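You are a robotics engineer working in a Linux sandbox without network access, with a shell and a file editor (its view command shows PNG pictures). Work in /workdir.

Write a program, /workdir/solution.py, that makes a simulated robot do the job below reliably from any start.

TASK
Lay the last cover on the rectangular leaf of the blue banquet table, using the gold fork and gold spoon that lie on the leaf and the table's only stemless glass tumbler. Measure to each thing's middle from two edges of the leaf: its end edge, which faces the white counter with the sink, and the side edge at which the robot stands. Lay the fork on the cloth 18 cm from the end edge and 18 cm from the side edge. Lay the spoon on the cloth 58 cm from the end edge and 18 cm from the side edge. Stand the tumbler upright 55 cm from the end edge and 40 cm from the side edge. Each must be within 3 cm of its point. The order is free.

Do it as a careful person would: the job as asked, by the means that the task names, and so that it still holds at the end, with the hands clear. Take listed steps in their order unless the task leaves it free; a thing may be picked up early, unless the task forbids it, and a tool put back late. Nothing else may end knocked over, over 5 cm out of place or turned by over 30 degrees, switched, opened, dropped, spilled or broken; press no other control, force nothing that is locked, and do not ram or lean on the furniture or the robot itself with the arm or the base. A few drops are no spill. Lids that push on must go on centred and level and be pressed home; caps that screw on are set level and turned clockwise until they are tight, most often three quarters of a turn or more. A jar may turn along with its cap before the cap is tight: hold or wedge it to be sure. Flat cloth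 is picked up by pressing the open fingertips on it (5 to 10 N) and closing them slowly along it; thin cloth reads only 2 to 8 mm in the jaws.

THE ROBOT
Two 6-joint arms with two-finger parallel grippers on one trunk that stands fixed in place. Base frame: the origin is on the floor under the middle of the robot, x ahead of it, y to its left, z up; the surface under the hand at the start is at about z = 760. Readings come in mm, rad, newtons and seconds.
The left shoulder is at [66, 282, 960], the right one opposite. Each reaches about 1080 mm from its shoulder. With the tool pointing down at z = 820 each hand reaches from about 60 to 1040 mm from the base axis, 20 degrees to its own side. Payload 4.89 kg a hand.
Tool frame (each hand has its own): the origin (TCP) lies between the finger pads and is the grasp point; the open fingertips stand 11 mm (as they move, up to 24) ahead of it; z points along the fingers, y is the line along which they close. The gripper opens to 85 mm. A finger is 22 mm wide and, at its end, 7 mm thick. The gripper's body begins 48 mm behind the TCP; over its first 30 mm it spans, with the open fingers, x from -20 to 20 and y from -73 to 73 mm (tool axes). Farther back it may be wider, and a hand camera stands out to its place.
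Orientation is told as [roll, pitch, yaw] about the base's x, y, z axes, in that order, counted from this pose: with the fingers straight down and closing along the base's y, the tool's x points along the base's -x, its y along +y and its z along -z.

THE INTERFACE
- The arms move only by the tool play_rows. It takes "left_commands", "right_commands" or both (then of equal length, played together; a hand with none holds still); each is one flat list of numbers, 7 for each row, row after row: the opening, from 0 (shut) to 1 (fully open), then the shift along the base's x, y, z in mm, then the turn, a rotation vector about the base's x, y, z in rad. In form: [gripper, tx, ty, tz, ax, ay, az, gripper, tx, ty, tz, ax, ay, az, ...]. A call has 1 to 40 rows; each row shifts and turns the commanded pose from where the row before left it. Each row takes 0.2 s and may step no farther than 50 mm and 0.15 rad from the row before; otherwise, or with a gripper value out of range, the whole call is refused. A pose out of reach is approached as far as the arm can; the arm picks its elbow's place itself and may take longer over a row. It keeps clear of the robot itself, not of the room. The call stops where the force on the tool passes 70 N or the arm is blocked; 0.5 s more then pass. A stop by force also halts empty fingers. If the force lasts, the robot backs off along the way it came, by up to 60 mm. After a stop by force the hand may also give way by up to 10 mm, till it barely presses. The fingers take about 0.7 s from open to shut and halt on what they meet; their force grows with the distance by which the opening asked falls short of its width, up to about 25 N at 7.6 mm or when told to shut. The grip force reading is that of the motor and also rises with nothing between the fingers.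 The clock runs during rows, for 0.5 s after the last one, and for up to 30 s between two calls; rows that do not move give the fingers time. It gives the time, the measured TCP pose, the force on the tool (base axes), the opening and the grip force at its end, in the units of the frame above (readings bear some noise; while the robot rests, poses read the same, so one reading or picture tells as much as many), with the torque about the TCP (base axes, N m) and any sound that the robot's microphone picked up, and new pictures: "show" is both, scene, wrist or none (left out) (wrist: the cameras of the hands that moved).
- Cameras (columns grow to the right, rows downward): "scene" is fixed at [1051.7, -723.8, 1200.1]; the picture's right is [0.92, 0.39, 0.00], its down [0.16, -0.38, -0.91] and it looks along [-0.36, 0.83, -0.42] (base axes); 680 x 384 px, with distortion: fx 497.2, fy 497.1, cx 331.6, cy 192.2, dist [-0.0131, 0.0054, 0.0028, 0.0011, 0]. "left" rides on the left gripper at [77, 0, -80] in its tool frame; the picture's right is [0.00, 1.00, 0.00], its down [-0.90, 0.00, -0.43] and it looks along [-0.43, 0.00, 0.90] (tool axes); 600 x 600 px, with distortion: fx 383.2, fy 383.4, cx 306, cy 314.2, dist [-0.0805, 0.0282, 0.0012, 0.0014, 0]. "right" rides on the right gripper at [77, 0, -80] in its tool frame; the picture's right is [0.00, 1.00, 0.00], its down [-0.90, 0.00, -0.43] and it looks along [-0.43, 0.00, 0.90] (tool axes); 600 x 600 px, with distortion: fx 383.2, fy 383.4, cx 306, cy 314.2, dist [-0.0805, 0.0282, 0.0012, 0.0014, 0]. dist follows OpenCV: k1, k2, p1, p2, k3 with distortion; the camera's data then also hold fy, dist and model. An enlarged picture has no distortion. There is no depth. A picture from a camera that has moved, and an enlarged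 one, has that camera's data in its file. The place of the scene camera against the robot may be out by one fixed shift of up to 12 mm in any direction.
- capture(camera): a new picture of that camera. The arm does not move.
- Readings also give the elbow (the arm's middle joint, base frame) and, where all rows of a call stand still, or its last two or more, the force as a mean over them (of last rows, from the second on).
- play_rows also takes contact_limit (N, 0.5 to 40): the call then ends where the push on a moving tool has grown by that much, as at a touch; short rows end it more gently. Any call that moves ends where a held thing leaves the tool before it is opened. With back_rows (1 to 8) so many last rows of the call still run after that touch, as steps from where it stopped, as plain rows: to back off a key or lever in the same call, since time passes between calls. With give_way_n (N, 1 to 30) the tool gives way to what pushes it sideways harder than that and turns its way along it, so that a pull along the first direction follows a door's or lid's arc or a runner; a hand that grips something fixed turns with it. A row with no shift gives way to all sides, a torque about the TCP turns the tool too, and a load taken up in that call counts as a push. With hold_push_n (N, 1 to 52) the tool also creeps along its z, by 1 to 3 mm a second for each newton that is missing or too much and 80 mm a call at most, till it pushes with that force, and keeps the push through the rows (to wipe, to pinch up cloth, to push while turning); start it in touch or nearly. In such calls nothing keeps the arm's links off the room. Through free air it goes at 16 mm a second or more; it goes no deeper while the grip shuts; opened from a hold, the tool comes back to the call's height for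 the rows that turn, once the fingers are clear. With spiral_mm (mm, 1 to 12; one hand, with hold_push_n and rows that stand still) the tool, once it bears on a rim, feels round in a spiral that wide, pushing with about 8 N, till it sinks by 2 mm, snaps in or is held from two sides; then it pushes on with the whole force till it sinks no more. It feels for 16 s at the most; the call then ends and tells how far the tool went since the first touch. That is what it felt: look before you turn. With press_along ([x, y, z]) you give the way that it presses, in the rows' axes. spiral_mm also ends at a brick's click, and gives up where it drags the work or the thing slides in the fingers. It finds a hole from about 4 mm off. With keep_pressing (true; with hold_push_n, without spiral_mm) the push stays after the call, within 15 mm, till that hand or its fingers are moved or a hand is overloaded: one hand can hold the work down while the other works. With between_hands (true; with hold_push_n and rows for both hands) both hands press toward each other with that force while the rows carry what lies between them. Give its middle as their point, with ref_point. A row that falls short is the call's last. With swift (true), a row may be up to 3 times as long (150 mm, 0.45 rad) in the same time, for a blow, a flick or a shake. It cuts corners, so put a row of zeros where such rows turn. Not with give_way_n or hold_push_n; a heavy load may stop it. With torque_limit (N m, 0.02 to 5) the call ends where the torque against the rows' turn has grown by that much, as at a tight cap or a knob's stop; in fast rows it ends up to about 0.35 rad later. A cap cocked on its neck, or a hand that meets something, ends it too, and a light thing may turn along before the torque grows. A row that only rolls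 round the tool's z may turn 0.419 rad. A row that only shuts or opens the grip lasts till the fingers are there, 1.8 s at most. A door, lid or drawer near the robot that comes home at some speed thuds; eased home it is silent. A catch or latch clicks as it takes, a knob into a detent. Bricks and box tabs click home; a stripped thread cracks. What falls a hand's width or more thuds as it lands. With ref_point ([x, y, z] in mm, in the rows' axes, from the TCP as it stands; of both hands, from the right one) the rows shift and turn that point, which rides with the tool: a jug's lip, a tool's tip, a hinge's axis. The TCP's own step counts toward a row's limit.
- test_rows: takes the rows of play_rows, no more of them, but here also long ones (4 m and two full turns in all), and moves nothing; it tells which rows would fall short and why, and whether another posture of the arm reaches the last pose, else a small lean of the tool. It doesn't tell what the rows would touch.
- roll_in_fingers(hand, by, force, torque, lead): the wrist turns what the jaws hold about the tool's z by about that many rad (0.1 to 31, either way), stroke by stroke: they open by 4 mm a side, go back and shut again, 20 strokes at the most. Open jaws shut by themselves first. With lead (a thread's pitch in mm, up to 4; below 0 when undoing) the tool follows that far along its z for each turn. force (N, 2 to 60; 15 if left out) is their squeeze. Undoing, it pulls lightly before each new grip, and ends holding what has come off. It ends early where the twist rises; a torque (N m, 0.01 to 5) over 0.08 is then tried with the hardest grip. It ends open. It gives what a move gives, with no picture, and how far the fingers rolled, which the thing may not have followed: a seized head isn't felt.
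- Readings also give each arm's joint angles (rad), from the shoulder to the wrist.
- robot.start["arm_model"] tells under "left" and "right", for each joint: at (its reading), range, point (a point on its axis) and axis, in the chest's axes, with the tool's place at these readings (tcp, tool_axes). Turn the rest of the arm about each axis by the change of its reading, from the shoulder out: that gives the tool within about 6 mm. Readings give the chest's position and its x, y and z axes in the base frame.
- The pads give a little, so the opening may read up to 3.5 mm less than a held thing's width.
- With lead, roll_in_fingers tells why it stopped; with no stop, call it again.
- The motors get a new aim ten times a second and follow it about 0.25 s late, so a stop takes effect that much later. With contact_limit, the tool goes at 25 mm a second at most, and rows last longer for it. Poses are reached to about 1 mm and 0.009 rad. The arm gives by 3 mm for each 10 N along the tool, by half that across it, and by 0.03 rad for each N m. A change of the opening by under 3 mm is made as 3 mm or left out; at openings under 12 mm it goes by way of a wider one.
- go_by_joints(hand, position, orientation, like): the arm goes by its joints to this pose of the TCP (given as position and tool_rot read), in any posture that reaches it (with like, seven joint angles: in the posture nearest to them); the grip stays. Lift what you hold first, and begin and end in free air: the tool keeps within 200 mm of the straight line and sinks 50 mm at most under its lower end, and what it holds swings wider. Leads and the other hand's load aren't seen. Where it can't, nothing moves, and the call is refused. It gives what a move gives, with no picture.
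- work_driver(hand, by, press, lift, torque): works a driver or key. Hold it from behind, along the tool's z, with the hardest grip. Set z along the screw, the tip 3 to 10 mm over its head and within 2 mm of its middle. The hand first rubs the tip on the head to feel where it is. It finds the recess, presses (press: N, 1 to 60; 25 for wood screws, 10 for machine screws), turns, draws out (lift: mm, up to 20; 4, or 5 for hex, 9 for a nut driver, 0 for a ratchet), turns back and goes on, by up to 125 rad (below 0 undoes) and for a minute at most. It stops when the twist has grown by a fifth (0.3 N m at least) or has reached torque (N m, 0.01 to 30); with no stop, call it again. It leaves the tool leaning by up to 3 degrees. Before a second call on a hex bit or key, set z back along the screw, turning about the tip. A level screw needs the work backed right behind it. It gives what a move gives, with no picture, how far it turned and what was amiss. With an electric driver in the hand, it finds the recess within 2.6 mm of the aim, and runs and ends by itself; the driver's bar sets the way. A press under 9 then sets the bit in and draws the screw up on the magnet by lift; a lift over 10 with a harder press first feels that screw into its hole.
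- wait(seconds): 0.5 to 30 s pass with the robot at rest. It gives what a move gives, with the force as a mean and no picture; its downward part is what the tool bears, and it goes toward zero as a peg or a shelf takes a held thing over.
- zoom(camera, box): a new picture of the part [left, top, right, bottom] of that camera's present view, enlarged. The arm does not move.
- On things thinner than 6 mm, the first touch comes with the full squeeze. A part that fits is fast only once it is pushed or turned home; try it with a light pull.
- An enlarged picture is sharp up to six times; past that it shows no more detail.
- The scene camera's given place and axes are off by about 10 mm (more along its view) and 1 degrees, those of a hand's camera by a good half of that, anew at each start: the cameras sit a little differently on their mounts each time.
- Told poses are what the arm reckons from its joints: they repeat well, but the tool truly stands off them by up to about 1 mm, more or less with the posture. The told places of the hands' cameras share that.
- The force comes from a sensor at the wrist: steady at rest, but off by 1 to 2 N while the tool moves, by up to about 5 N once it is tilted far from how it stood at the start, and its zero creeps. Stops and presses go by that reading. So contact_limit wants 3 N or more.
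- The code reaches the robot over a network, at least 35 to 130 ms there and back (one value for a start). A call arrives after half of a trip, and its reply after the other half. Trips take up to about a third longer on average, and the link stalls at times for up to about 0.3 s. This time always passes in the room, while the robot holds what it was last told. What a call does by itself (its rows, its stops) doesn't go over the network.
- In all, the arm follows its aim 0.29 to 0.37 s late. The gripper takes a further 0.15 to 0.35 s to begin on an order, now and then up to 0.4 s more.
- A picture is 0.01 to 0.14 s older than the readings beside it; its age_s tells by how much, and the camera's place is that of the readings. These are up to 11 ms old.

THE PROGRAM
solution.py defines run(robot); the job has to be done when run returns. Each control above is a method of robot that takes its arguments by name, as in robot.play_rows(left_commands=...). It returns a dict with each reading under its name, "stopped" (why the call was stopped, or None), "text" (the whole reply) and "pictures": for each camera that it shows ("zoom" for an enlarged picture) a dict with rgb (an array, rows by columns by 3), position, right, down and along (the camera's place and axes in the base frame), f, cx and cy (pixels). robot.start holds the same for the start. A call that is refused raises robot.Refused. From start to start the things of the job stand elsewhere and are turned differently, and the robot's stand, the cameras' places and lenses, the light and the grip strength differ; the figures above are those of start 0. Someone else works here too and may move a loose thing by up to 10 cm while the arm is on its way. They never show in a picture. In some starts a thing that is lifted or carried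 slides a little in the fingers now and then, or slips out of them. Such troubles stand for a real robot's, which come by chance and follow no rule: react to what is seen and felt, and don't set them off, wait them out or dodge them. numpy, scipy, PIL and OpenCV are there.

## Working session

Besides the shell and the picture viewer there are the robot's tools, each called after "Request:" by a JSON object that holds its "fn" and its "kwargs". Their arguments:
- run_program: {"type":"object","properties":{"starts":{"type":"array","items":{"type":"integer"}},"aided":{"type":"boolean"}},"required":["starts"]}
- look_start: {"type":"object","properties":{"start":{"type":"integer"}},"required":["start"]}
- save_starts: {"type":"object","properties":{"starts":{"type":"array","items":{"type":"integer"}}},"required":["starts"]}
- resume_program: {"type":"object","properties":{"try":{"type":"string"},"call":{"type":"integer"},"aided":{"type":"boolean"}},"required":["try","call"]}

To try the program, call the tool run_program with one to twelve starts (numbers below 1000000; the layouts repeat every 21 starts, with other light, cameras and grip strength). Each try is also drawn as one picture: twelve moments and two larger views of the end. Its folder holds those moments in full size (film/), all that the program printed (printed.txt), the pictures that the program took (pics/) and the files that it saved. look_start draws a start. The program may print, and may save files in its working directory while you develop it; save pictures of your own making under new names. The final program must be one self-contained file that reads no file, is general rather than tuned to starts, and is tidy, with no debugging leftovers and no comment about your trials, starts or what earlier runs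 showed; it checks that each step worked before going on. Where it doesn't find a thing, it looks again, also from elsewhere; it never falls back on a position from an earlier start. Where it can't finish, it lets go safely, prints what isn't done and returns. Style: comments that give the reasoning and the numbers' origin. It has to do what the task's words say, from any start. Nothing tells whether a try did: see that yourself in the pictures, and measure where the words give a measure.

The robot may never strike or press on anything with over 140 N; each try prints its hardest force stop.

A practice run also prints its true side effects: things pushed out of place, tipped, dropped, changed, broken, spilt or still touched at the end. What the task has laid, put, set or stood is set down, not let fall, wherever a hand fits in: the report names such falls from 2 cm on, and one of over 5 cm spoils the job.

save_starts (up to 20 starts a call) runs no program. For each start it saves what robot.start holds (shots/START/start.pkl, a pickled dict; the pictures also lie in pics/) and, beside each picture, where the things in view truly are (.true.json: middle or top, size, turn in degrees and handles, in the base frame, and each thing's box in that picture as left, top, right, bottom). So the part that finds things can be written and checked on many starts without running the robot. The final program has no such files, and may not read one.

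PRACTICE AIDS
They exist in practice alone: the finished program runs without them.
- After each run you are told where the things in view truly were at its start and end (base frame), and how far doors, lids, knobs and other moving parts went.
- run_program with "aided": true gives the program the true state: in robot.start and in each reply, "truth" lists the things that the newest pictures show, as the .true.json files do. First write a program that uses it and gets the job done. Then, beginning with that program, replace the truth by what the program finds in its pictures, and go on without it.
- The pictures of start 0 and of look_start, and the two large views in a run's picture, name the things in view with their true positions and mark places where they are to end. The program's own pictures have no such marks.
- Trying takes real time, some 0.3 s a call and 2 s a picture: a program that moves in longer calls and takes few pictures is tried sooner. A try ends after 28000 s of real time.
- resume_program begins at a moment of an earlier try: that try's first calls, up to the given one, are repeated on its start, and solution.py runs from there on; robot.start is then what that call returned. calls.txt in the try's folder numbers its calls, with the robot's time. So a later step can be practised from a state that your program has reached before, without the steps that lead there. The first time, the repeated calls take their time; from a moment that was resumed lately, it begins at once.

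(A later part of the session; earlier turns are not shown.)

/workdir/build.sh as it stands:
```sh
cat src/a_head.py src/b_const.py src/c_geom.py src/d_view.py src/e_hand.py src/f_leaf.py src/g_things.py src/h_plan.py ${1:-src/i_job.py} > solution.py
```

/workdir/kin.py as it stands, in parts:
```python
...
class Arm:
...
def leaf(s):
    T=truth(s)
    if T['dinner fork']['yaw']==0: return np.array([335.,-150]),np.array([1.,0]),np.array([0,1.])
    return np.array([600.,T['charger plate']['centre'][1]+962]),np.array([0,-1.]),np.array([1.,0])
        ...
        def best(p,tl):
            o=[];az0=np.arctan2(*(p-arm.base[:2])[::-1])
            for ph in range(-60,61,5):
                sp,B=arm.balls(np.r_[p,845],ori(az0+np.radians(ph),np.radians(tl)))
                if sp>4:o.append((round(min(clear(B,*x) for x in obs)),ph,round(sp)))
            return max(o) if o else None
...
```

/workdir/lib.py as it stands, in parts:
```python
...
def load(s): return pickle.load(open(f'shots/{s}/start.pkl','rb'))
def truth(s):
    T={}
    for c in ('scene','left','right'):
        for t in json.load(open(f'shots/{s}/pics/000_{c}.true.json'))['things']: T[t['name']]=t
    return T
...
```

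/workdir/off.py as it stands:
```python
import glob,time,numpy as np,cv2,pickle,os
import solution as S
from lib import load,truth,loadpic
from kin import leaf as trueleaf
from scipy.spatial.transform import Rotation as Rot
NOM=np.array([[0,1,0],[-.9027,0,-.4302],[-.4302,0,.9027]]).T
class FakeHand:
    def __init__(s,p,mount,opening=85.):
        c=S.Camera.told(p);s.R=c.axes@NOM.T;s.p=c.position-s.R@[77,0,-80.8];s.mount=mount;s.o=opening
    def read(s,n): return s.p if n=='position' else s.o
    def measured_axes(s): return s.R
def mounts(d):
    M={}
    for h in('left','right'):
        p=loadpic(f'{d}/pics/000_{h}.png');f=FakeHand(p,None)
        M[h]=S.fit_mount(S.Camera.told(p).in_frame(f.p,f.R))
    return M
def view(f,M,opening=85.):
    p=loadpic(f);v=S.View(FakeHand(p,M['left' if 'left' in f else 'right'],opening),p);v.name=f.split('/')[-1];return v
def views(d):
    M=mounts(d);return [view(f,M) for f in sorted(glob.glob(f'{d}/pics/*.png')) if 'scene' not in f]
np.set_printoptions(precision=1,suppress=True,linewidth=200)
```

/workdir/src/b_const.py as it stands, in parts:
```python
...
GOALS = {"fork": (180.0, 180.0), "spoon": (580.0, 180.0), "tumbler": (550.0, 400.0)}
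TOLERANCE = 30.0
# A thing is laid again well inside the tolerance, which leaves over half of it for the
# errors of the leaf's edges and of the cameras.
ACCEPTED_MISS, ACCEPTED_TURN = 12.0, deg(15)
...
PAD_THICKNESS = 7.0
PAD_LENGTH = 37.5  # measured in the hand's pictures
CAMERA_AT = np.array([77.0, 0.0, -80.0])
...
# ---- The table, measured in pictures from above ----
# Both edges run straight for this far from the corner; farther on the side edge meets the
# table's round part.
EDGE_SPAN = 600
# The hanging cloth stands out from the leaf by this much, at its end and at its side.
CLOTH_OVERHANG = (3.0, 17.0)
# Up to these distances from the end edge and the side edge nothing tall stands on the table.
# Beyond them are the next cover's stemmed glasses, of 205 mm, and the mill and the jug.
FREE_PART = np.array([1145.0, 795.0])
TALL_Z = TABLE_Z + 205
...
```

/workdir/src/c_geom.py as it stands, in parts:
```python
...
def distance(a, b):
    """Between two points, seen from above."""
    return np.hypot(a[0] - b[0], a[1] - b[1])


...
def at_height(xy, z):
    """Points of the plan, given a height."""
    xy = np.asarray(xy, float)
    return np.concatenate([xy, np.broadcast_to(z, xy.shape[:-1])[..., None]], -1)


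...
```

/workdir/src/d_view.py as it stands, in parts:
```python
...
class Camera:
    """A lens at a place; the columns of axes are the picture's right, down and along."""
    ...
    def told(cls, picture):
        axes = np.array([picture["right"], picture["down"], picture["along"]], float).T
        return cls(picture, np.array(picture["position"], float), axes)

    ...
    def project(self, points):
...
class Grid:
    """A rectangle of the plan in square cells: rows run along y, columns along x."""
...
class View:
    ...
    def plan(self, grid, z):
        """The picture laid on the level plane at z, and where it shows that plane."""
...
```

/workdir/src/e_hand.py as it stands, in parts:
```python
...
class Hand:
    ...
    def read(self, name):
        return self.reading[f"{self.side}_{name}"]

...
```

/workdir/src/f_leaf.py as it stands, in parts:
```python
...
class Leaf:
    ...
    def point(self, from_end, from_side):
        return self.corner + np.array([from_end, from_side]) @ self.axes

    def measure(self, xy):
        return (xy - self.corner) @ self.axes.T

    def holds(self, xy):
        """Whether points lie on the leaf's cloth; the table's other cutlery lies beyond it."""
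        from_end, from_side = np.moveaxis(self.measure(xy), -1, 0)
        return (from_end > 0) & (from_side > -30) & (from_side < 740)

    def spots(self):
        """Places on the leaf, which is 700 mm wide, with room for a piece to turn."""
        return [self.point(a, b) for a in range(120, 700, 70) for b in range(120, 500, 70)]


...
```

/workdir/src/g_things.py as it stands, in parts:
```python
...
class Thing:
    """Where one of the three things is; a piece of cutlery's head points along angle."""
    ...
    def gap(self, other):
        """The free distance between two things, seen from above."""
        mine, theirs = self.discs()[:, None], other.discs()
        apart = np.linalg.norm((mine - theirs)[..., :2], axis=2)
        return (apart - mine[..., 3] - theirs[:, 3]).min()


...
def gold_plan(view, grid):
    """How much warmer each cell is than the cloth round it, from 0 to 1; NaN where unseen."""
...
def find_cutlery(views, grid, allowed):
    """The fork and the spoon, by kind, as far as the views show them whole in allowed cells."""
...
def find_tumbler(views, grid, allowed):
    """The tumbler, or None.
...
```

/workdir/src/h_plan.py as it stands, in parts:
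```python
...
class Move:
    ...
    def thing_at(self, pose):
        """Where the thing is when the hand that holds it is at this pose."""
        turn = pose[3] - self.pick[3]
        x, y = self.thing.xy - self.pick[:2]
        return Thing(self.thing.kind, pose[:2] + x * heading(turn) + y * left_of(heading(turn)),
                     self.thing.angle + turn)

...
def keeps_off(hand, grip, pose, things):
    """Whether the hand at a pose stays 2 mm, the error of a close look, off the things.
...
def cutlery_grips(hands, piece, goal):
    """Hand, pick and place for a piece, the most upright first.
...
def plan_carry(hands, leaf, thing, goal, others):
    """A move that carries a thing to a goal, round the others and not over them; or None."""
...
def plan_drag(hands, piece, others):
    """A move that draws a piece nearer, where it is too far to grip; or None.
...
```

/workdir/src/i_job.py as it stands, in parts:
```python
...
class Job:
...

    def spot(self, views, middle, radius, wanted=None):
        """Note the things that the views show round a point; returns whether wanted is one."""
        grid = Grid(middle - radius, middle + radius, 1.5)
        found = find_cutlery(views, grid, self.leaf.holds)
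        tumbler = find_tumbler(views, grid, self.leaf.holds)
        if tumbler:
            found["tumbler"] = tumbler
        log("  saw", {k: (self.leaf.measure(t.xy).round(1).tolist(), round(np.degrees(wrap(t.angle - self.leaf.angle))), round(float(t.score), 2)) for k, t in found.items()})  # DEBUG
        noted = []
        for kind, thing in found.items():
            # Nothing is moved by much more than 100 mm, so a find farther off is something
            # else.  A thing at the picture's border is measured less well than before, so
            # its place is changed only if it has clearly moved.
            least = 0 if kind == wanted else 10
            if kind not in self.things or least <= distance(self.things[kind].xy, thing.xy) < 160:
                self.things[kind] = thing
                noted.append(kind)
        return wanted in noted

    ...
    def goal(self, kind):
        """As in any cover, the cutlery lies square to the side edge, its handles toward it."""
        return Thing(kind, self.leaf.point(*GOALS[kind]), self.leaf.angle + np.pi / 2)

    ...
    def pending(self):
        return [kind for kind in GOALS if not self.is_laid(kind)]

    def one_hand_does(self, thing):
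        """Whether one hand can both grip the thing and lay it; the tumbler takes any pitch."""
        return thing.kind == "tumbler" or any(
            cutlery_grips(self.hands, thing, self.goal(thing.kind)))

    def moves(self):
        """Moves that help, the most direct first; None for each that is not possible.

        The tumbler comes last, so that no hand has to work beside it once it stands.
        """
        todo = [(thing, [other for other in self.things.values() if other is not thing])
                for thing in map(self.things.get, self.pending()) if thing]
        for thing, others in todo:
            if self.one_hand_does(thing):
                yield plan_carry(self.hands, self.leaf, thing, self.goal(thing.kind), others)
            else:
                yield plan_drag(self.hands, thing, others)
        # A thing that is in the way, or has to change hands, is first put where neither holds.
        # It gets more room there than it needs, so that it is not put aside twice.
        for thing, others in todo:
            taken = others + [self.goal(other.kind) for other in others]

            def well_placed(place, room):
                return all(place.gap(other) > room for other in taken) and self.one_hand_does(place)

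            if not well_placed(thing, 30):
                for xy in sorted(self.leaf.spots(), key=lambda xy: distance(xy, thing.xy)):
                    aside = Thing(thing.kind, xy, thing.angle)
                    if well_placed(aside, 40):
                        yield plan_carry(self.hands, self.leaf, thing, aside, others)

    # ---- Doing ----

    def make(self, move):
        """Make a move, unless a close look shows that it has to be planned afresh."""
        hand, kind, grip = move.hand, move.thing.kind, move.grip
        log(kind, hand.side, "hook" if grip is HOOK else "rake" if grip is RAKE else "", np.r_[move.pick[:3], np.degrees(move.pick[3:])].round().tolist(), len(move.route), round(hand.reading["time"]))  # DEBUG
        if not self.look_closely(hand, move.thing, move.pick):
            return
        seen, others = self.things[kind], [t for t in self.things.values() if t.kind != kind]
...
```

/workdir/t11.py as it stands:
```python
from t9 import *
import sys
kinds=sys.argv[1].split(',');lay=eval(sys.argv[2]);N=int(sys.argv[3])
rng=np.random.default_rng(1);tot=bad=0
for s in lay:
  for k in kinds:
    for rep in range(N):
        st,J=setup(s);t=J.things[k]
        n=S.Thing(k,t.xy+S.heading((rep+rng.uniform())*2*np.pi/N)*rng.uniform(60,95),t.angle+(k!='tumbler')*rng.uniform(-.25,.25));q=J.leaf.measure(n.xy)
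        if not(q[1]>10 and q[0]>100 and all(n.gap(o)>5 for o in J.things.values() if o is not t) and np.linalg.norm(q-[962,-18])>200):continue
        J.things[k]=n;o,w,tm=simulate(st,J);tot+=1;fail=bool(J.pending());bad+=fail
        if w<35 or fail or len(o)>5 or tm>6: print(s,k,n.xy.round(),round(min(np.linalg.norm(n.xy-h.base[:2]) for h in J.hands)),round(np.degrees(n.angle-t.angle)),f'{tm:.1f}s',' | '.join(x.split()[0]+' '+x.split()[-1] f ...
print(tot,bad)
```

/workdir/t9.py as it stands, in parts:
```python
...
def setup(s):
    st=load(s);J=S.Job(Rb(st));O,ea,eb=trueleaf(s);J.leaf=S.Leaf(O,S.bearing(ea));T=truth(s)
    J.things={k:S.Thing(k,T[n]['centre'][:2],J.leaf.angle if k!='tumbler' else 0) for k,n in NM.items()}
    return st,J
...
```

```bash
cd /workdir && cat runs/016_start117/log.txt runs/016_start107/log.txt
```

```text
leaf [598.2 514.6] -90.01
leaf [598.3 514.9] -90.01
  saw {'fork': ([512.4, 373.9], 0, 0.84), 'spoon': ([478.1, 86.6], 0, 0.93), 'tumbler': ([865.9, 369.6], 90, 2.0)}
fork left  [968.0, 12.0, 792.0, 270.0, 12.0, 25.0] 1 17
  saw {'fork': ([514.9, 372.4], 0, 0.89)}
     last look 747 -0.03
   !! the fork no longer shows under the fingers
  saw {'fork': ([581.5, 406.1], -2, 0.89)}
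fork right rake [1017.0, -67.0, 788.0, -2.0, 0.0, 32.0] 1 13
  saw {'fork': ([577.3, 408.6], -2, 0.84)}
     last look 735 0.75
  saw {'fork': ([577.0, 341.7], -4, 0.82)}
fork left  [936.0, -52.0, 792.0, 266.0, 12.0, 25.0] 1 37
  saw {'fork': ([580.8, 339.1], -4, 0.89)}
     last look 728 0.82
    on closing round 7.6 [1.6, -1.3, 0.4]
    after lifting 7.6 [1.4, -1.4, -0.6]
    after carrying 7.6 [-0.9, -0.9, -1.6]
  saw {'fork': ([179.9, 179.7], 88, 0.84)}
spoon right  [685.0, 37.0, 786.0, 270.0, 0.0, 0.0] 1 60
  saw {'spoon': ([477.0, 85.2], 0, 0.94)}
     last look 687 0.95
    on closing round 11.6 [0.2, 0.0, 0.6]
    after lifting 11.6 [0.1, 0.0, -0.6]
   !! the right hand was stopped: stopped in row 19 (right hand): the held thing left the tool; the commanded pose is now the measured one
  saw {'spoon': ([537.7, 146.9], 59, 0.84)}
spoon right  [745.0, -23.0, 786.0, 329.0, 0.0, 0.0] 1 110
  saw {'spoon': ([537.6, 146.4], 59, 0.91)}
     last look 701 0.91
    on closing round 11.6 [-0.2, 0.3, 0.3]
    after lifting 11.6 [0.4, 0.2, -0.7]
    after carrying 11.6 [0.0, 0.2, -0.5]
  saw {'spoon': ([579.6, 179.5], 90, 0.89)}
tumbler right  [968.0, -351.0, 844.0, -11.0, 0.0, 30.0] 1 128
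  saw {'tumbler': ([866.2, 368.9], 90, 1.0)}
     last look (array([ 0.2, -0.2]), np.float64(1.0))
    on closing round 78.8 [0.2, 1.5, 0.7]
    after lifting 78.8 [0.2, 0.6, -1.8]
    after carrying 74.8 [-0.2, 0.3, 0.7]
  saw {'tumbler': ([551.4, 401.9], 90, 1.0)}
  saw {'fork': ([180.0, 177.6], 89, 0.87)}
  saw {'spoon': ([578.9, 181.8], 90, 0.84), 'tumbler': ([551.3, 401.6], 90, 1.0)}
  saw {'spoon': ([363.0, 711.0], -81, 0.6), 'tumbler': ([551.8, 401.2], 90, 1.0)}
leaf [597.6 463.8] -90.05
leaf [597.5 464. ] -90.05
  saw {'spoon': ([409.1, 288.8], 0, 0.91), 'fork': ([451.6, 394.8], 0, 0.82), 'tumbler': ([880.2, 357.0], 90, 1.0)}
fork left rake [1005.0, 12.0, 787.0, -0.0, 0.0, 35.0] 1 18
  saw {'fork': ([451.0, 394.7], 0, 0.81)}
     last look 744 0.0
   !! the fork no longer shows under the fingers
  saw {'fork': ([457.5, 454.2], 14, 0.84)}
fork left hook [1051.0, 72.0, 787.0, -20.0, 0.0, 40.0] 1 32
  saw {'fork': ([457.4, 455.6], 14, 0.81)}
     last look 737 0.76
  saw {'fork': ([471.3, 427.1], 41, 0.81)}
fork left  [985.0, 38.0, 788.0, 311.0, 0.0, 25.0] 2 48
  saw {'fork': ([471.9, 426.9], 40, 0.82)}
     last look 688 0.8
    on closing round 13.7 [0.8, 0.7, -0.5]
    after lifting 13.7 [1.0, 0.0, -1.6]
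    after carrying 13.7 [-0.1, -1.6, -1.3]
  saw {'fork': ([180.0, 179.5], 89, 0.81)}
spoon left  [886.0, 55.0, 786.0, 270.0, 0.0, 0.0] 1 74
  saw {'spoon': ([408.6, 288.9], 0, 0.9)}
     last look 682 0.88
    on closing round 11.5 [0.0, -0.2, 0.1]
    after lifting 11.5 [0.2, 0.4, -2.0]
    after carrying 11.5 [1.5, 0.7, -0.7]
  saw {'spoon': ([579.4, 179.2], 90, 0.91)}
tumbler right  [954.0, -417.0, 844.0, -10.0, 0.0, 25.0] 1 13
  saw {'tumbler': ([880.7, 356.9], 90, 1.0)}
     last look (array([0.1, 0.2]), np.float64(1.0))
    on closing round 78.4 [0.2, 0.1, -0.4]
    after lifting 78.4 [-0.7, -0.2, -2.6]
    after carrying 78.4 [-1.8, -0.5, -2.7]
  saw {'tumbler': ([549.5, 400.1], 90, 0.99)}
  saw {'fork': ([180.4, 179.2], 90, 0.82)}
  saw {'spoon': ([579.9, 180.2], 89, 0.91), 'tumbler': ([549.7, 399.2], 90, 1.0)}
  saw {'tumbler': ([549.4, 399.8], 90, 1.0)}
```

View /workdir/runs/016_start117/film.png

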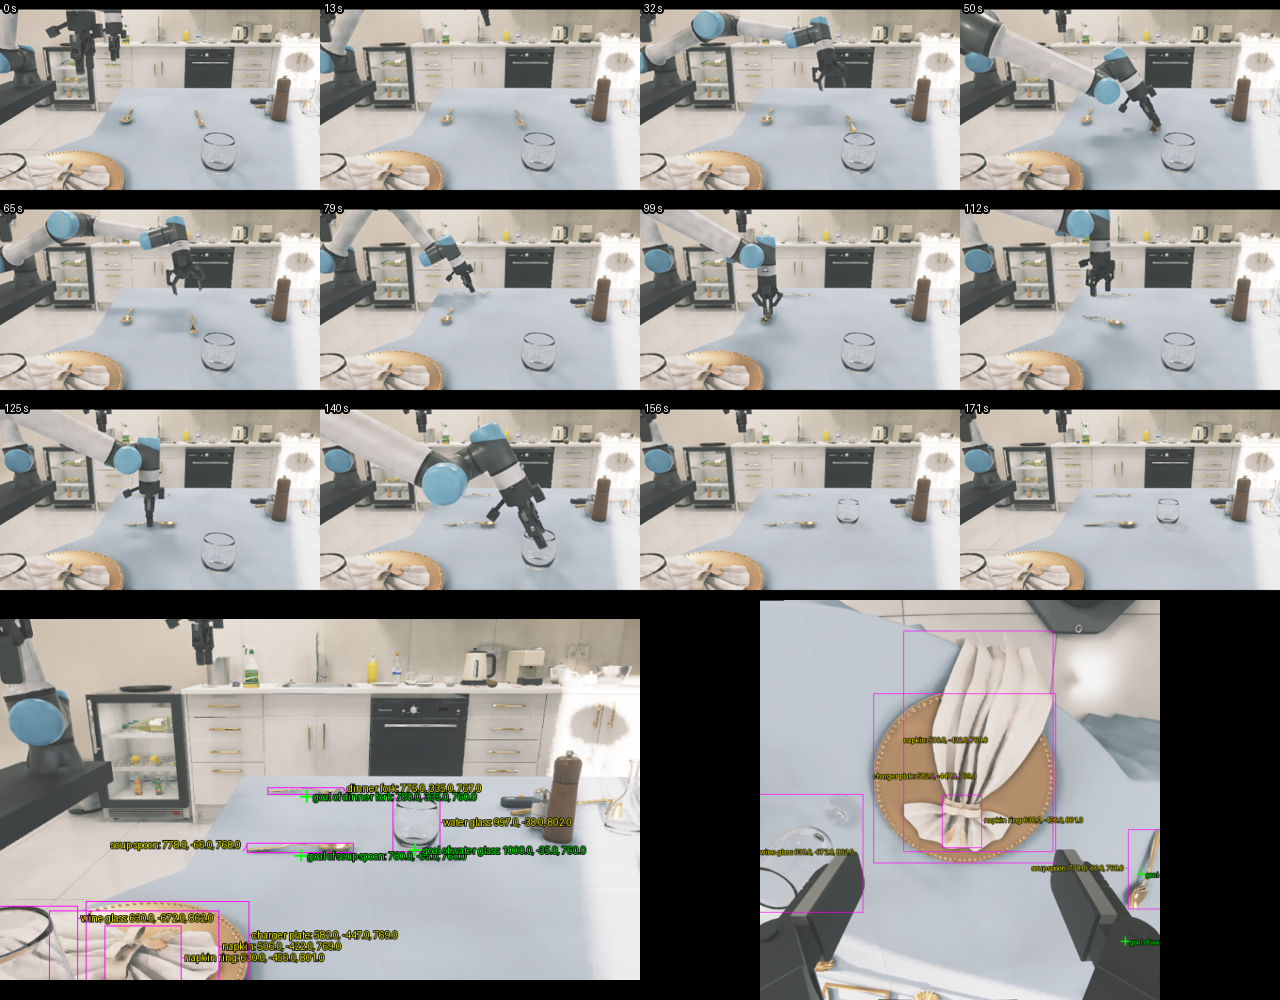

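```bash
cd /workdir && ls runs/016_start117/pics | tail -4; python3 - <<'EOF'
from t9 import *
for s in range(21):
    st,J=setup(s)
    print(s,{k:J.leaf.measure(t.xy).round().tolist() for k,t in J.things.items()},J.leaf.corner)
names={}
for s in range(21):
    O,ea,eb=trueleaf(s)
    for n,t in truth(s).items():
        c=np.array(t.get('centre',t.get('top',[0,0]))[:2])-O
        names.setdefault(n,set()).add((round(c@ea),round(c@eb)))
for n,v in names.items():
    if len(v)<5: print(n,v)
EOF
f=$(ls runs/016_start117/pics/*.png | tail -1); cp $f tmp/m.png
```

```text
085_right.json
085_right.png
087_right.json
087_right.png
0 {'fork': [471.0, 340.0], 'spoon': [322.0, 11.0], 'tumbler': [767.0, 259.0]} [600. 465.]
1 {'fork': [290.0, 471.0], 'spoon': [469.0, 135.0], 'tumbler': [779.0, 310.0]} [600. 515.]
2 {'fork': [451.0, 392.0], 'spoon': [409.0, 286.0], 'tumbler': [881.0, 354.0]} [600. 465.]
3 {'fork': [244.0, 424.0], 'spoon': [434.0, 187.0], 'tumbler': [986.0, 352.0]} [600. 465.]
4 {'fork': [627.0, 217.0], 'spoon': [493.0, 275.0], 'tumbler': [1032.0, 389.0]} [600. 565.]
5 {'fork': [472.0, 295.0], 'spoon': [485.0, -0.0], 'tumbler': [875.0, 288.0]} [600. 515.]
6 {'fork': [353.0, 229.0], 'spoon': [561.0, 36.0], 'tumbler': [873.0, 353.0]} [600. 565.]
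7 {'fork': [373.0, 73.0], 'spoon': [429.0, 125.0], 'tumbler': [783.0, 614.0]} [ 335. -150.]
8 {'fork': [454.0, 374.0], 'spoon': [551.0, 73.0], 'tumbler': [830.0, 390.0]} [600. 565.]
9 {'fork': [327.0, 233.0], 'spoon': [645.0, 26.0], 'tumbler': [896.0, 309.0]} [600. 515.]
10 {'fork': [439.0, 181.0], 'spoon': [528.0, 93.0], 'tumbler': [907.0, 322.0]} [600. 565.]
11 {'fork': [261.0, 328.0], 'spoon': [606.0, 288.0], 'tumbler': [1023.0, 399.0]} [600. 565.]
12 {'fork': [512.0, 371.0], 'spoon': [478.0, 84.0], 'tumbler': [866.0, 365.0]} [600. 515.]
13 {'fork': [278.0, 401.0], 'spoon': [519.0, 244.0], 'tumbler': [748.0, 596.0]} [ 335. -150.]
14 {'fork': [596.0, 106.0], 'spoon': [351.0, 48.0], 'tumbler': [989.0, 385.0]} [600. 465.]
15 {'fork': [278.0, 100.0], 'spoon': [309.0, 39.0], 'tumbler': [855.0, 242.0]} [600. 515.]
16 {'fork': [604.0, 370.0], 'spoon': [492.0, 284.0], 'tumbler': [845.0, 493.0]} [600. 515.]
17 {'fork': [419.0, 226.0], 'spoon': [490.0, 339.0], 'tumbler': [1050.0, 334.0]} [600. 565.]
18 {'fork': [255.0, 373.0], 'spoon': [448.0, 15.0], 'tumbler': [857.0, 315.0]} [600. 515.]
19 {'fork': [345.0, 199.0], 'spoon': [510.0, 23.0], 'tumbler': [934.0, 285.0]} [600. 465.]
20 {'fork': [501.0, 205.0], 'spoon': [348.0, 29.0], 'tumbler': [886.0, 506.0]} [600. 565.]
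square table leaf {(355, 600)}
napkin ring {(971, 30)}
charger plate {(962, -18)}
napkin {(937, -94)}
wine glass {(1187, 30)}
gas slider {(300, 838)}
gas lighter {(300, 914)}
igniter key {(300, 886)}
salt shaker {(450, 817)}
pepper mill {(515, 827)}
candle snuffer {(364, 917)}
```

View /workdir/tmp/m.png

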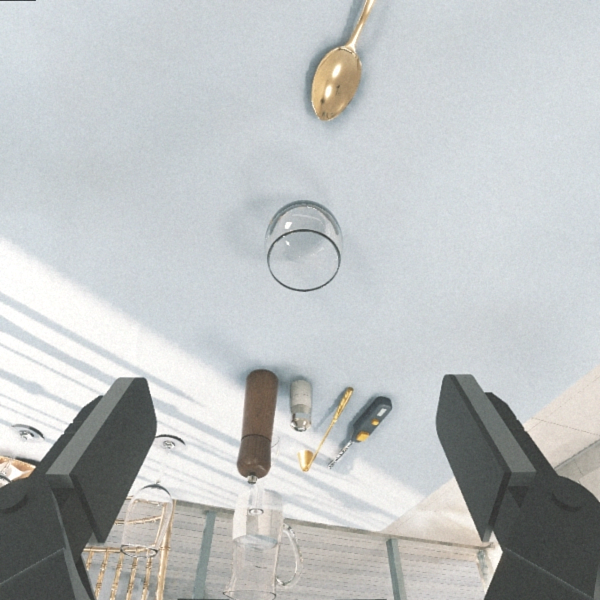

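```bash
cd /workdir && python3 - <<'EOF'
from off import *
d='runs/016_start117';M=mounts(d);v=view(d+'/pics/087_right.png',M)
g=S.Grid((600,-450),(1700,450),1.0)
im,seen=v.plan(g,S.CUTLERY_Z);gold=np.nan_to_num(S.gold_plan(v,S.Grid((600,-450),(1700,450),1.5)))
im=np.ascontiguousarray((im*seen[...,None]).astype(np.uint8)[...,::-1])
for b in (600,700,800,900): cv2.line(im,(b,0),(b,900),(0,0,255),1);cv2.putText(im,str(b),(b,20),0,.5,(0,0,255))
cv2.imwrite('tmp/m.png',im[::-1][100:700])
EOF
```

```text
(no output)
```

View /workdir/tmp/m.png

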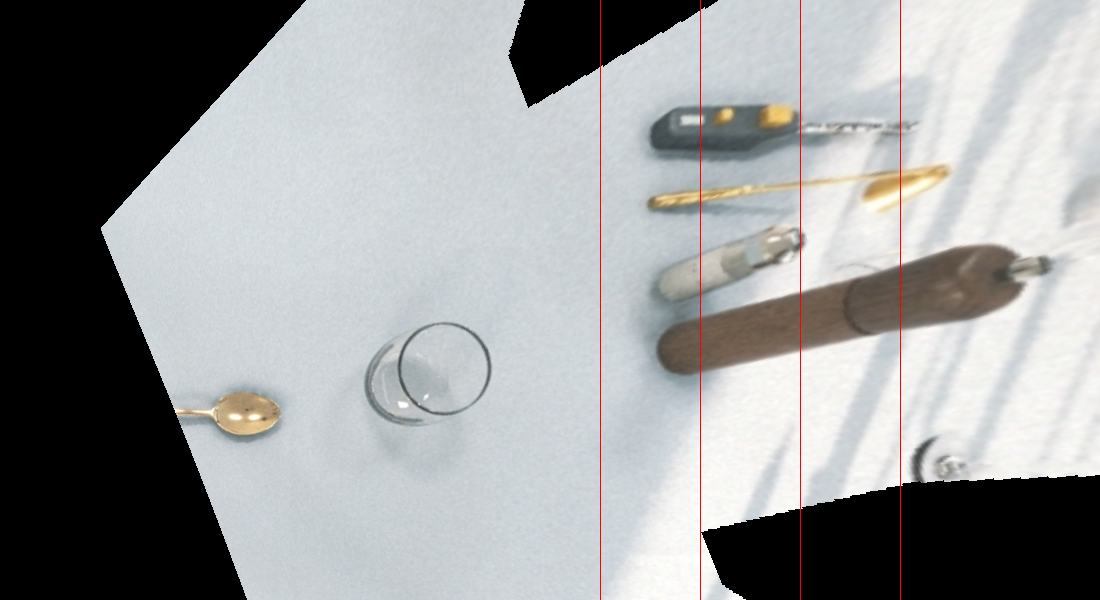

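```bash
cd /workdir && python3 - <<'EOF'
from off import *
print([s for s in range(21) if 'pepper mill' in truth(s)])
tiles=[]
for s in range(21):
    st=load(s);p=st['pictures']['scene'];O,ea,eb=trueleaf(s)
    A,B=np.meshgrid(np.arange(100,1300,4.),np.arange(1100,300,-4.))
    X=O+A[...,None]*ea+B[...,None]*eb
    uv=S.Camera.told(p).project(S.at_height(X,760.)).astype(np.float32)
    im=np.ascontiguousarray(cv2.remap(p['rgb'],uv,None,cv2.INTER_LINEAR)[...,::-1])
    for b in (650,795): cv2.line(im,(0,int((1100-b)/4)),(300,int((1100-b)/4)),(0,0,255),1)
    cv2.putText(im,str(s),(5,190),0,.6,(0,200,0),2);tiles.append(im)
tiles+= [0*im]*3
cv2.imwrite('tmp/m.png',np.vstack([np.hstack(tiles[i:i+4]) for i in range(0,24,4)]))
EOF
```

```text
[13]
```

View /workdir/tmp/m.png

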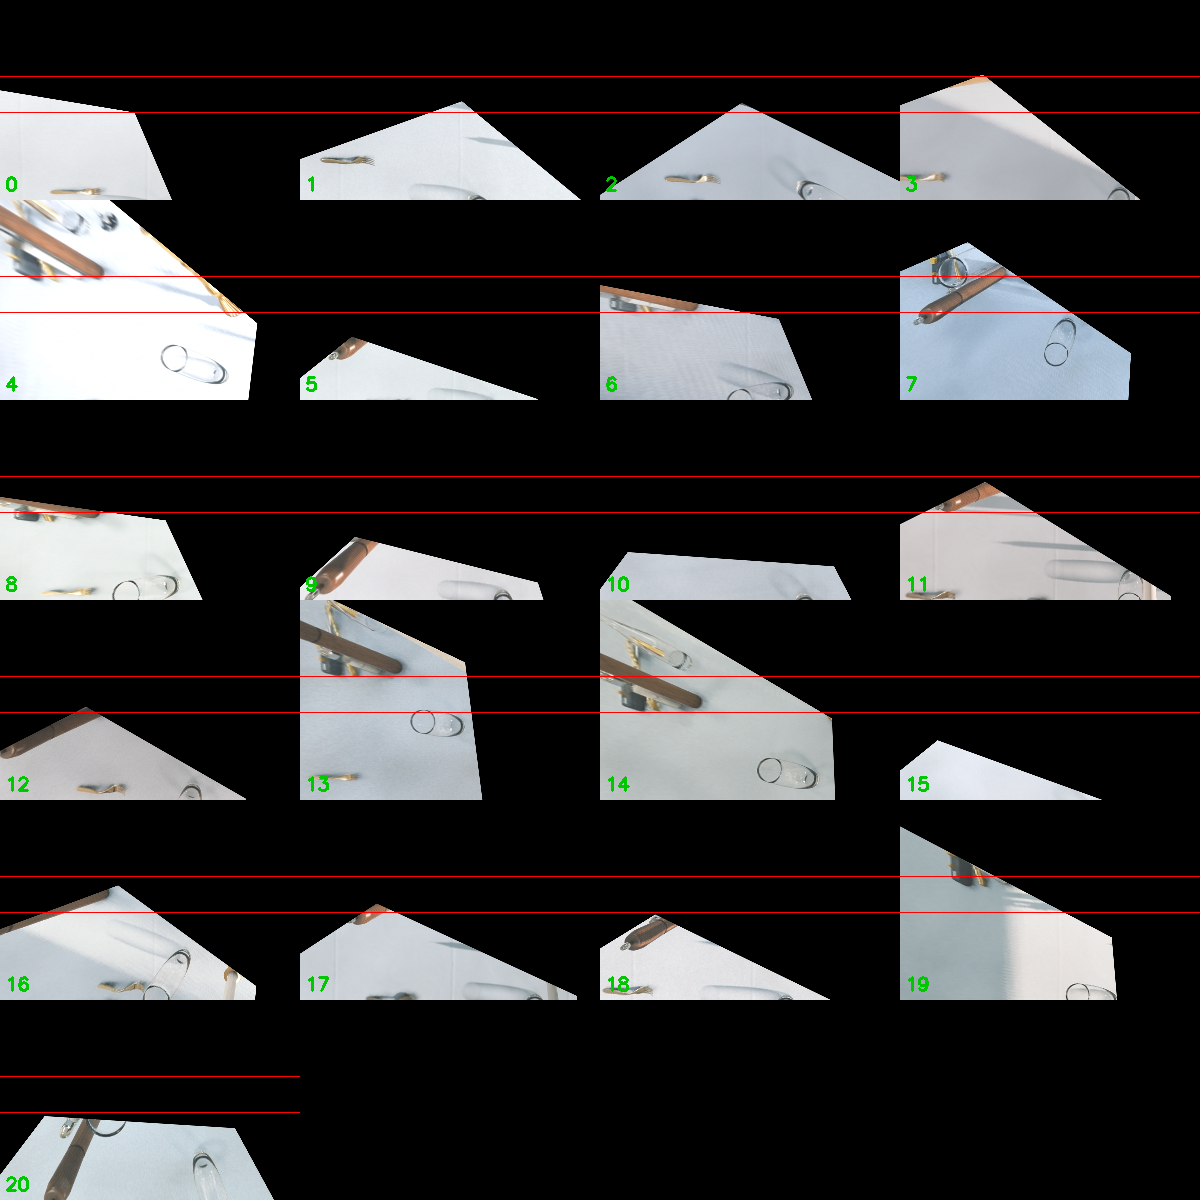

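```bash
cd /workdir && python3 - <<'EOF'
from off import *
tiles=[]
for s in range(105,126):
    d=glob.glob(f'runs/01[012]_start{s}')[0];O,ea,eb=trueleaf(s%21)
    A,B=np.meshgrid(np.arange(100,1400,4.),np.arange(1000,200,-4.))
    X=S.at_height(O+A[...,None]*ea+B[...,None]*eb,760.)
    M=mounts(d);best=np.full(A.shape,1e9);im=np.zeros((*A.shape,3),np.uint8)
    for f in sorted(glob.glob(d+'/pics/*.png')):
        if 'scene' in f: continue
        v=view(f,M);c=v.camera
        if c.position[2]<1050: continue
        uv=c.project(X).astype(np.float32);ok=cv2.remap(v.clear,uv,None,cv2.INTER_NEAREST)>0
        q=np.linalg.norm(X[...,:2]-c.position[:2],axis=2)/(c.position[2]-760);m=ok&(q<best);best[m]=q[m]
        im[m]=cv2.remap(v.rgb,uv,None,cv2.INTER_LINEAR)[...,::-1][m]
    for b in (650,795): cv2.line(im,(0,int((1000-b)/4)),(325,int((1000-b)/4)),(0,0,255),1)
    cv2.line(im,(261,0),(261,200),(0,0,255),1)
    cv2.putText(im,str(s%21),(5,190),0,.6,(0,200,0),2);tiles.append(im)
tiles+= [0*im]*3
cv2.imwrite('tmp/m.png',np.vstack([np.hstack(tiles[i:i+4]) for i in range(0,24,4)]))
EOF
```

```text
(no output)
```

View /workdir/tmp/m.png

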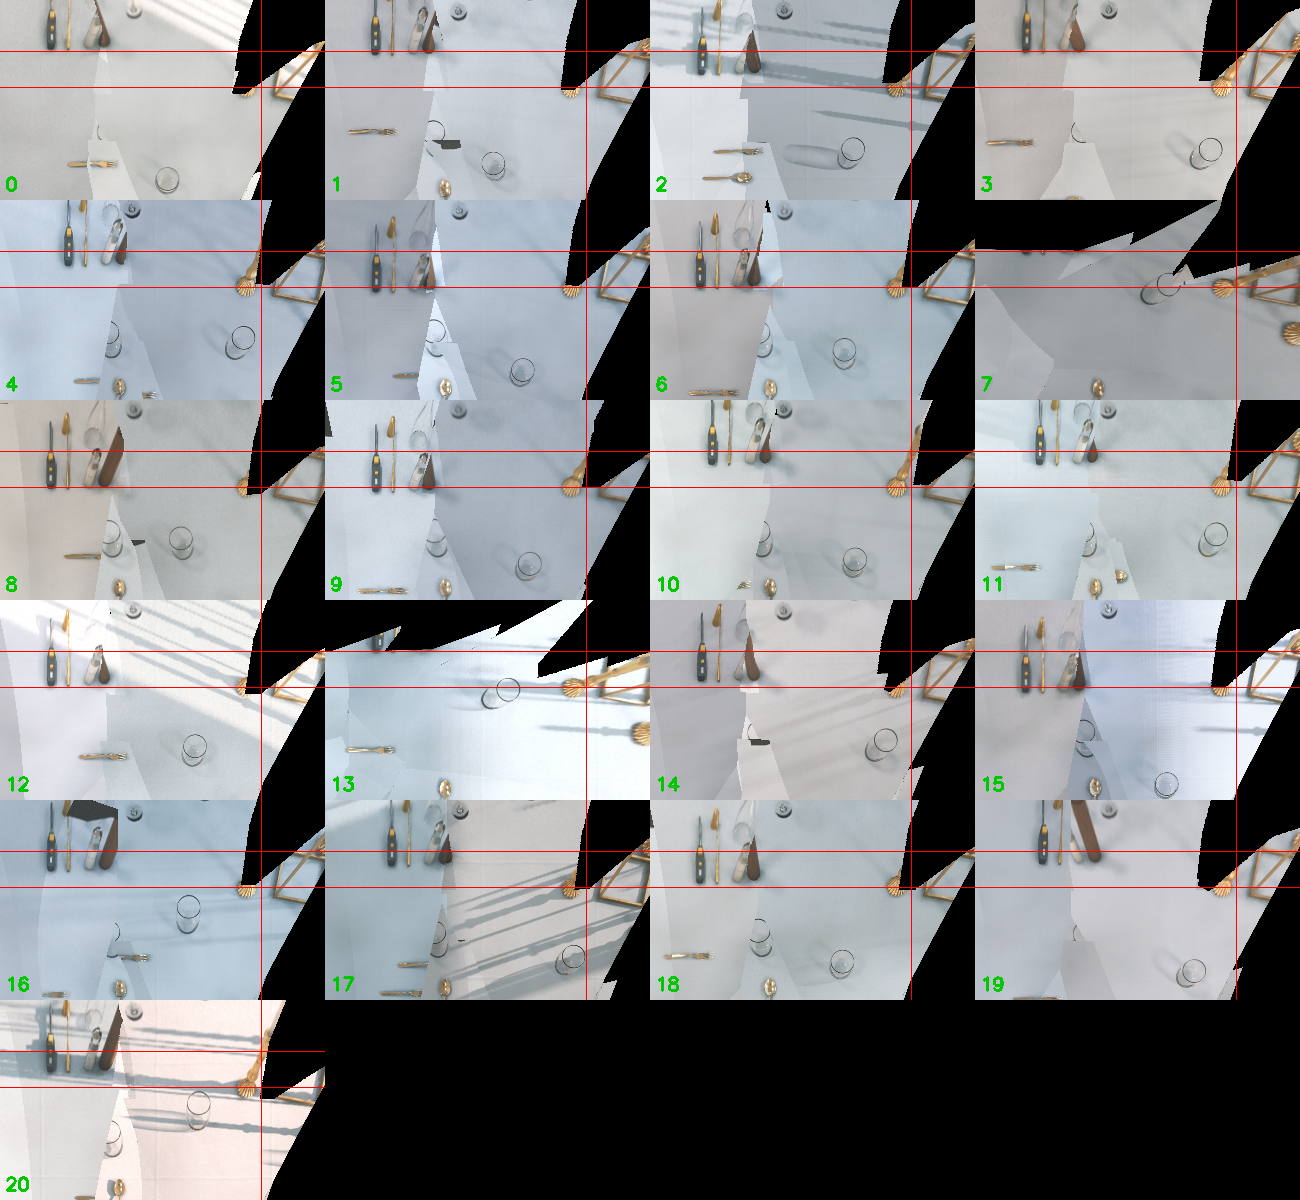

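```bash
cd /workdir && python3 - <<'EOF'
def sub(path, old, new):
    s=open(path).read()
    assert s.count(old)==1,(path,old,s.count(old))
    open(path,'w').write(s.replace(old,new))
sub('src/f_leaf.py','''    def holds(self, xy):
        """Whether points lie on the leaf's cloth; the table's other cutlery lies beyond it."""
        from_end, from_side = np.moveaxis(self.measure(xy), -1, 0)
        return (from_end > 0) & (from_side > -30) & (from_side < 740)

    def spots(self):
        """Places on the leaf, which is 700 mm wide, with room for a piece to turn."""
        return [self.point(a, b) for a in range(120, 700, 70) for b in range(120, 500, 70)]
''','''    def spots(self):
        """Places on the near part of the leaf with room for a piece to turn."""
        return [self.point(a, b) for a in range(120, LEAF_LENGTH, 70) for b in range(120, 500, 70)]
''')
sub('src/b_const.py','''# Both edges run straight for this far from the corner; farther on the side edge meets the
# table's round part.
EDGE_SPAN = 600
''','''LEAF_LENGTH = 700  # along the side edge
# Both edges run straight for this far from the corner; farther on the side edge meets the
# table's round part.
EDGE_SPAN = 600
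''')
sub('src/b_const.py','''# Up to these distances from the end edge and the side edge nothing tall stands on the table.
# Beyond them are the next cover's stemmed glasses, of 205 mm, and the mill and the jug.
''','''# Wherever a wrist can come, nothing tall stands within these distances of the end edge and
# the side edge.  Beyond them are the next cover's stemmed glass, of 205 mm, and the mill.
''')
sub('src/b_const.py','''TOLERANCE = 30.0
''','''TOLERANCE = 30.0
MOST_MOVED = 100.0  # by someone else
''')
sub('src/i_job.py','''    def spot(self, views, middle, radius, wanted=None):
        """Note the things that the views show round a point; returns whether wanted is one."""
        grid = Grid(middle - radius, middle + radius, 1.5)
        found = find_cutlery(views, grid, self.leaf.holds)
        tumbler = find_tumbler(views, grid, self.leaf.holds)
''','''    def near_part(self, xy):
        """Whether points are on the table's free part, and at most just out of reach.

        That leaves out the gold candlesticks, and a snuffer that is much like a spoon.
        """
        place = self.leaf.measure(xy)
        nearest = np.minimum(*(np.linalg.norm(xy - hand.base[:2], axis=-1) for hand in self.hands))
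        return ((place > -MOST_MOVED) & (place < FREE_PART - (0, 55))).all(-1) & (nearest < 1170)

    def on_leaf(self, xy):
        """The same, and no farther off the leaf than a thing is moved: not on the gold plate."""
        return self.near_part(xy) & (self.leaf.measure(xy)[..., 0] < LEAF_LENGTH + MOST_MOVED)

    def spot(self, views, middle, radius, wanted=None):
        """Note the things that the views show round a point; returns whether wanted is one."""
        grid = Grid(middle - radius, middle + radius, 1.5)
        found = find_cutlery(views, grid, self.on_leaf)
        tumbler = find_tumbler(views, grid, self.near_part)
''')
EOF
sh build.sh; python3 - <<'EOF'
from t9 import *
st,J=setup(16);t=J.things['fork'];J.things['fork']=S.Thing('fork',(1013,-151),t.angle+np.radians(13))
for _ in range(4):
    m=next(filter(None,J.moves()),None)
    if m is None:break
    e=m.thing_at(m.route[-1]);J.things[e.kind]=e;print(e.kind,e.xy,np.degrees(e.angle),m.hand.side,m.grip is S.RAKE)
f=J.things['fork'];others=[J.things['spoon'],J.things['tumbler']]
print('one hand',J.one_hand_does(f),[round(f.gap(o)) for o in others])
G=list(S.cutlery_grips(J.hands,f,J.goal('fork')));print(len(G))
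for h,p,q in G[:10]:print(h.side,p[:3],np.degrees(p[3:]),S.keeps_off(h,S.CUTLERY_GRIP,p,others))
print([ (h.side,len(list(S.cutlery_grips([h],f,f)))) for h in J.hands])
EOF
```

```text
fork [ 944.8 -166.7] -77.0 right True
spoon [780. -65.] 0.0 left False
tumbler [1000.  -35.] 27.290069297652472 right False
one hand False [35, 37]
0
[('left', 0), ('right', 100)]
```

```bash
cd /workdir && python3 - <<'EOF'
s=open('src/i_job.py').read()
a=s.index('    def moves(self):');b=s.index('    # ---- Doing ----')
s=s[:a]+'''    def has_room(self, thing, others, room):
        """Whether a thing keeps so far off the others, and off the points where they belong."""
        taken = others + [self.goal(other.kind) for other in others]
        return all(thing.gap(other) > room for other in taken)

    def moves_aside(self, thing, others):
        """Moves to the nearest spots that are in nothing's way, and that one hand can go on from."""
        for xy in sorted(self.leaf.spots(), key=lambda xy: distance(xy, thing.xy)):
            aside = Thing(thing.kind, xy, thing.angle)
            if self.has_room(aside, others, 40) and self.one_hand_does(aside):
                yield plan_carry(self.hands, self.leaf, thing, aside, others)

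    def moves(self):
        """Moves that help, the most direct first; None for each that is not possible.

        The tumbler comes last, so that no hand has to work beside it once it stands.
        """
        todo = [(thing, [other for other in self.things.values() if other is not thing])
                for thing in map(self.things.get, self.pending()) if thing]
        for thing, others in todo:
            if self.one_hand_does(thing):
                yield plan_carry(self.hands, self.leaf, thing, self.goal(thing.kind), others)
            else:
                # Only the other hand reaches its point, or it is too far for both.
                yield from self.moves_aside(thing, others)
                yield plan_drag(self.hands, thing, others)
        # All are blocked.  A thing put aside gets more room than this, so it is put aside once.
        for thing, others in todo:
            if not self.has_room(thing, others, 30):
                yield from self.moves_aside(thing, others)

'''+s[b:]
open('src/i_job.py','w').write(s)
EOF
sh build.sh; python3 t9.py;  (time python3 t11.py fork '[1,2,3,12,16]' 16) 2>&1
```

```text
0 0.2s fl1 y-90>0 l9 p15 c438 | sr1 y-90>0 l0 p0 c224 | tr1 y8>20 l0 p25 c110
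1 1.9s flR1 y0>0 l0 p38 c390 | fl1 y-90>0 l12 p0 c431 | sr1 y-90>0 l0 p0 c225 | tr1 y10>22 l0 p30 c118
2 2.1s flR1 y0>0 l0 p35 c388 | fl2 y-90>0 l12 p10 c434 | sl1 y-90>0 l0 p0 c232 | tr1 y-10>20 l0 p25 c134
3 0.3s fl1 y-90>0 l12 p30 c467 | sr1 y-90>0 l0 p0 c224 | tr1 y-56>20 l0 p25 c144
4 0.2s fl2 y-90>0 l0 p0 c234 | sl1 y-90>0 l0 p0 c232 | tr1 y-53>25 l0 p35 c107
5 0.2s fl1 y-90>0 l0 p5 c407 | sr1 y-90>0 l0 p0 c224 | tr1 y-16>22 l0 p30 c92
6 0.2s fl1 y-90>0 l0 p0 c472 | sr1 y-90>0 l0 p0 c214 | tr1 y-18>25 l0 p35 c121
7 0.6s sl2 y0>90 l-6 p0 c243 | fr1 y0>90 l0 p0 c412 | tl1 y12>-12 l0 p45 c43
8 0.2s fl1 y-90>0 l12 p0 c409 | sr1 y-90>0 l0 p0 c220 | tr1 y-1>25 l0 p35 c134
9 0.2s fl1 y-90>0 l0 p0 c497 | sr1 y-90>0 l0 p0 c154 | tr1 y-27>22 l0 p30 c109
10 0.2s fl1 y-90>0 l0 p0 c377 | sr1 y-90>0 l0 p0 c226 | tr1 y-35>25 l0 p35 c116
11 0.2s fl1 y-90>0 l0 p0 c487 | sr1 y-90>0 l0 p0 c197 | tr1 y-52>25 l0 p35 c112
12 0.3s fl1 y-90>0 l12 p25 c409 | sr1 y-90>0 l0 p0 c225 | tr1 y-11>22 l0 p30 c138
13 0.2s fl1 y0>90 l0 p0 c363 | sl1 y0>90 l-6 p0 c243 | tl1 y36>-12 l0 p40 c114
14 0.2s fl2 y-90>0 l0 p0 c213 | sr1 y-90>0 l0 p0 c224 | tr1 y-56>20 l0 p25 c151
15 0.2s fl1 y-90>0 l0 p0 c508 | sr1 y-90>0 l0 p0 c225 | tr1 y-4>22 l0 p30 c73
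16 4.6s frR1 y0>0 l0 p25 c183 | fl2 y-90>0 l9 p30 c351 | sl1 y-90>0 l0 p0 c232 | tr1 y-5>22 l0 p35 c126
17 0.2s fl1 y-90>0 l0 p0 c412 | sl1 y-90>0 l3 p10 c218 | tr1 y-54>25 l0 p35 c84
18 0.2s fl1 y-90>0 l3 p0 c455 | sr1 y-90>0 l0 p0 c225 | tr1 y-5>22 l0 p30 c103
19 0.2s fl1 y-90>0 l0 p0 c469 | sr1 y-90>0 l0 p0 c223 | tr1 y-43>20 l0 p25 c112
20 0.2s fl1 y-90>0 l0 p0 c331 | sl1 y-90>0 l0 p0 c232 | tr1 y-15>25 l0 p45 c94
1 fork [1162.  244.] 1116 -10 6.5s sr1 c225 | tr1 c118 | STUCK ['fork']
1 fork [1122.  274.] 1072 -2 6.0s sr1 c225 | tr1 c118 | STUCK ['fork']
1 fork [1130.  189.] 1094 10 6.4s sr1 c225 | tr1 c118 | STUCK ['fork']
1 fork [1147.  210.] 1107 7 6.4s sr1 c225 | tr1 c118 | STUCK ['fork']
2 fork [1081.   19.] 1096 5 5.8s flH1 c388 | flH1 c390 | flH1 c398 | fl2 c412 | sl1 c232 | tr1 c134
2 fork [1056.  -12.] 1076 -2 5.4s frH1 c103 | frH1 c153 | fr1 c83 | fr2 c184 | sl1 c232 | tr1 c134
16 fork [1056.  -77.] 1053 -14 17.3s frH1 c82 | frH1 c151 | frR1 c165 | sl1 c232 | fr1 c163 | fl1 c443 | tr1 c126
16 fork [ 962. -158.] 940 -10 8.9s frR1 c164 | sl1 c232 | fr1 c123 | fl1 c443 | tr1 c126
16 fork [ 971. -155.] 949 -9 8.7s frR1 c166 | sl1 c232 | fr1 c131 | fl1 c443 | tr1 c126
16 fork [1051. -124.] 1034 5 11.0s frR1 c110 | frR1 c167 | sl1 c232 | fr2 c162 | fl1 c505 | tr1 c126
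16 fork [1063.  -95.] 1054 -14 10.2s frH1 c92 | frH1 c137 | frR1 c172 | fl2 c362 | sl1 c232 | tr1 c126
75 4

real	3m6.760s
user	3m6.791s
sys	0m0.116s
```

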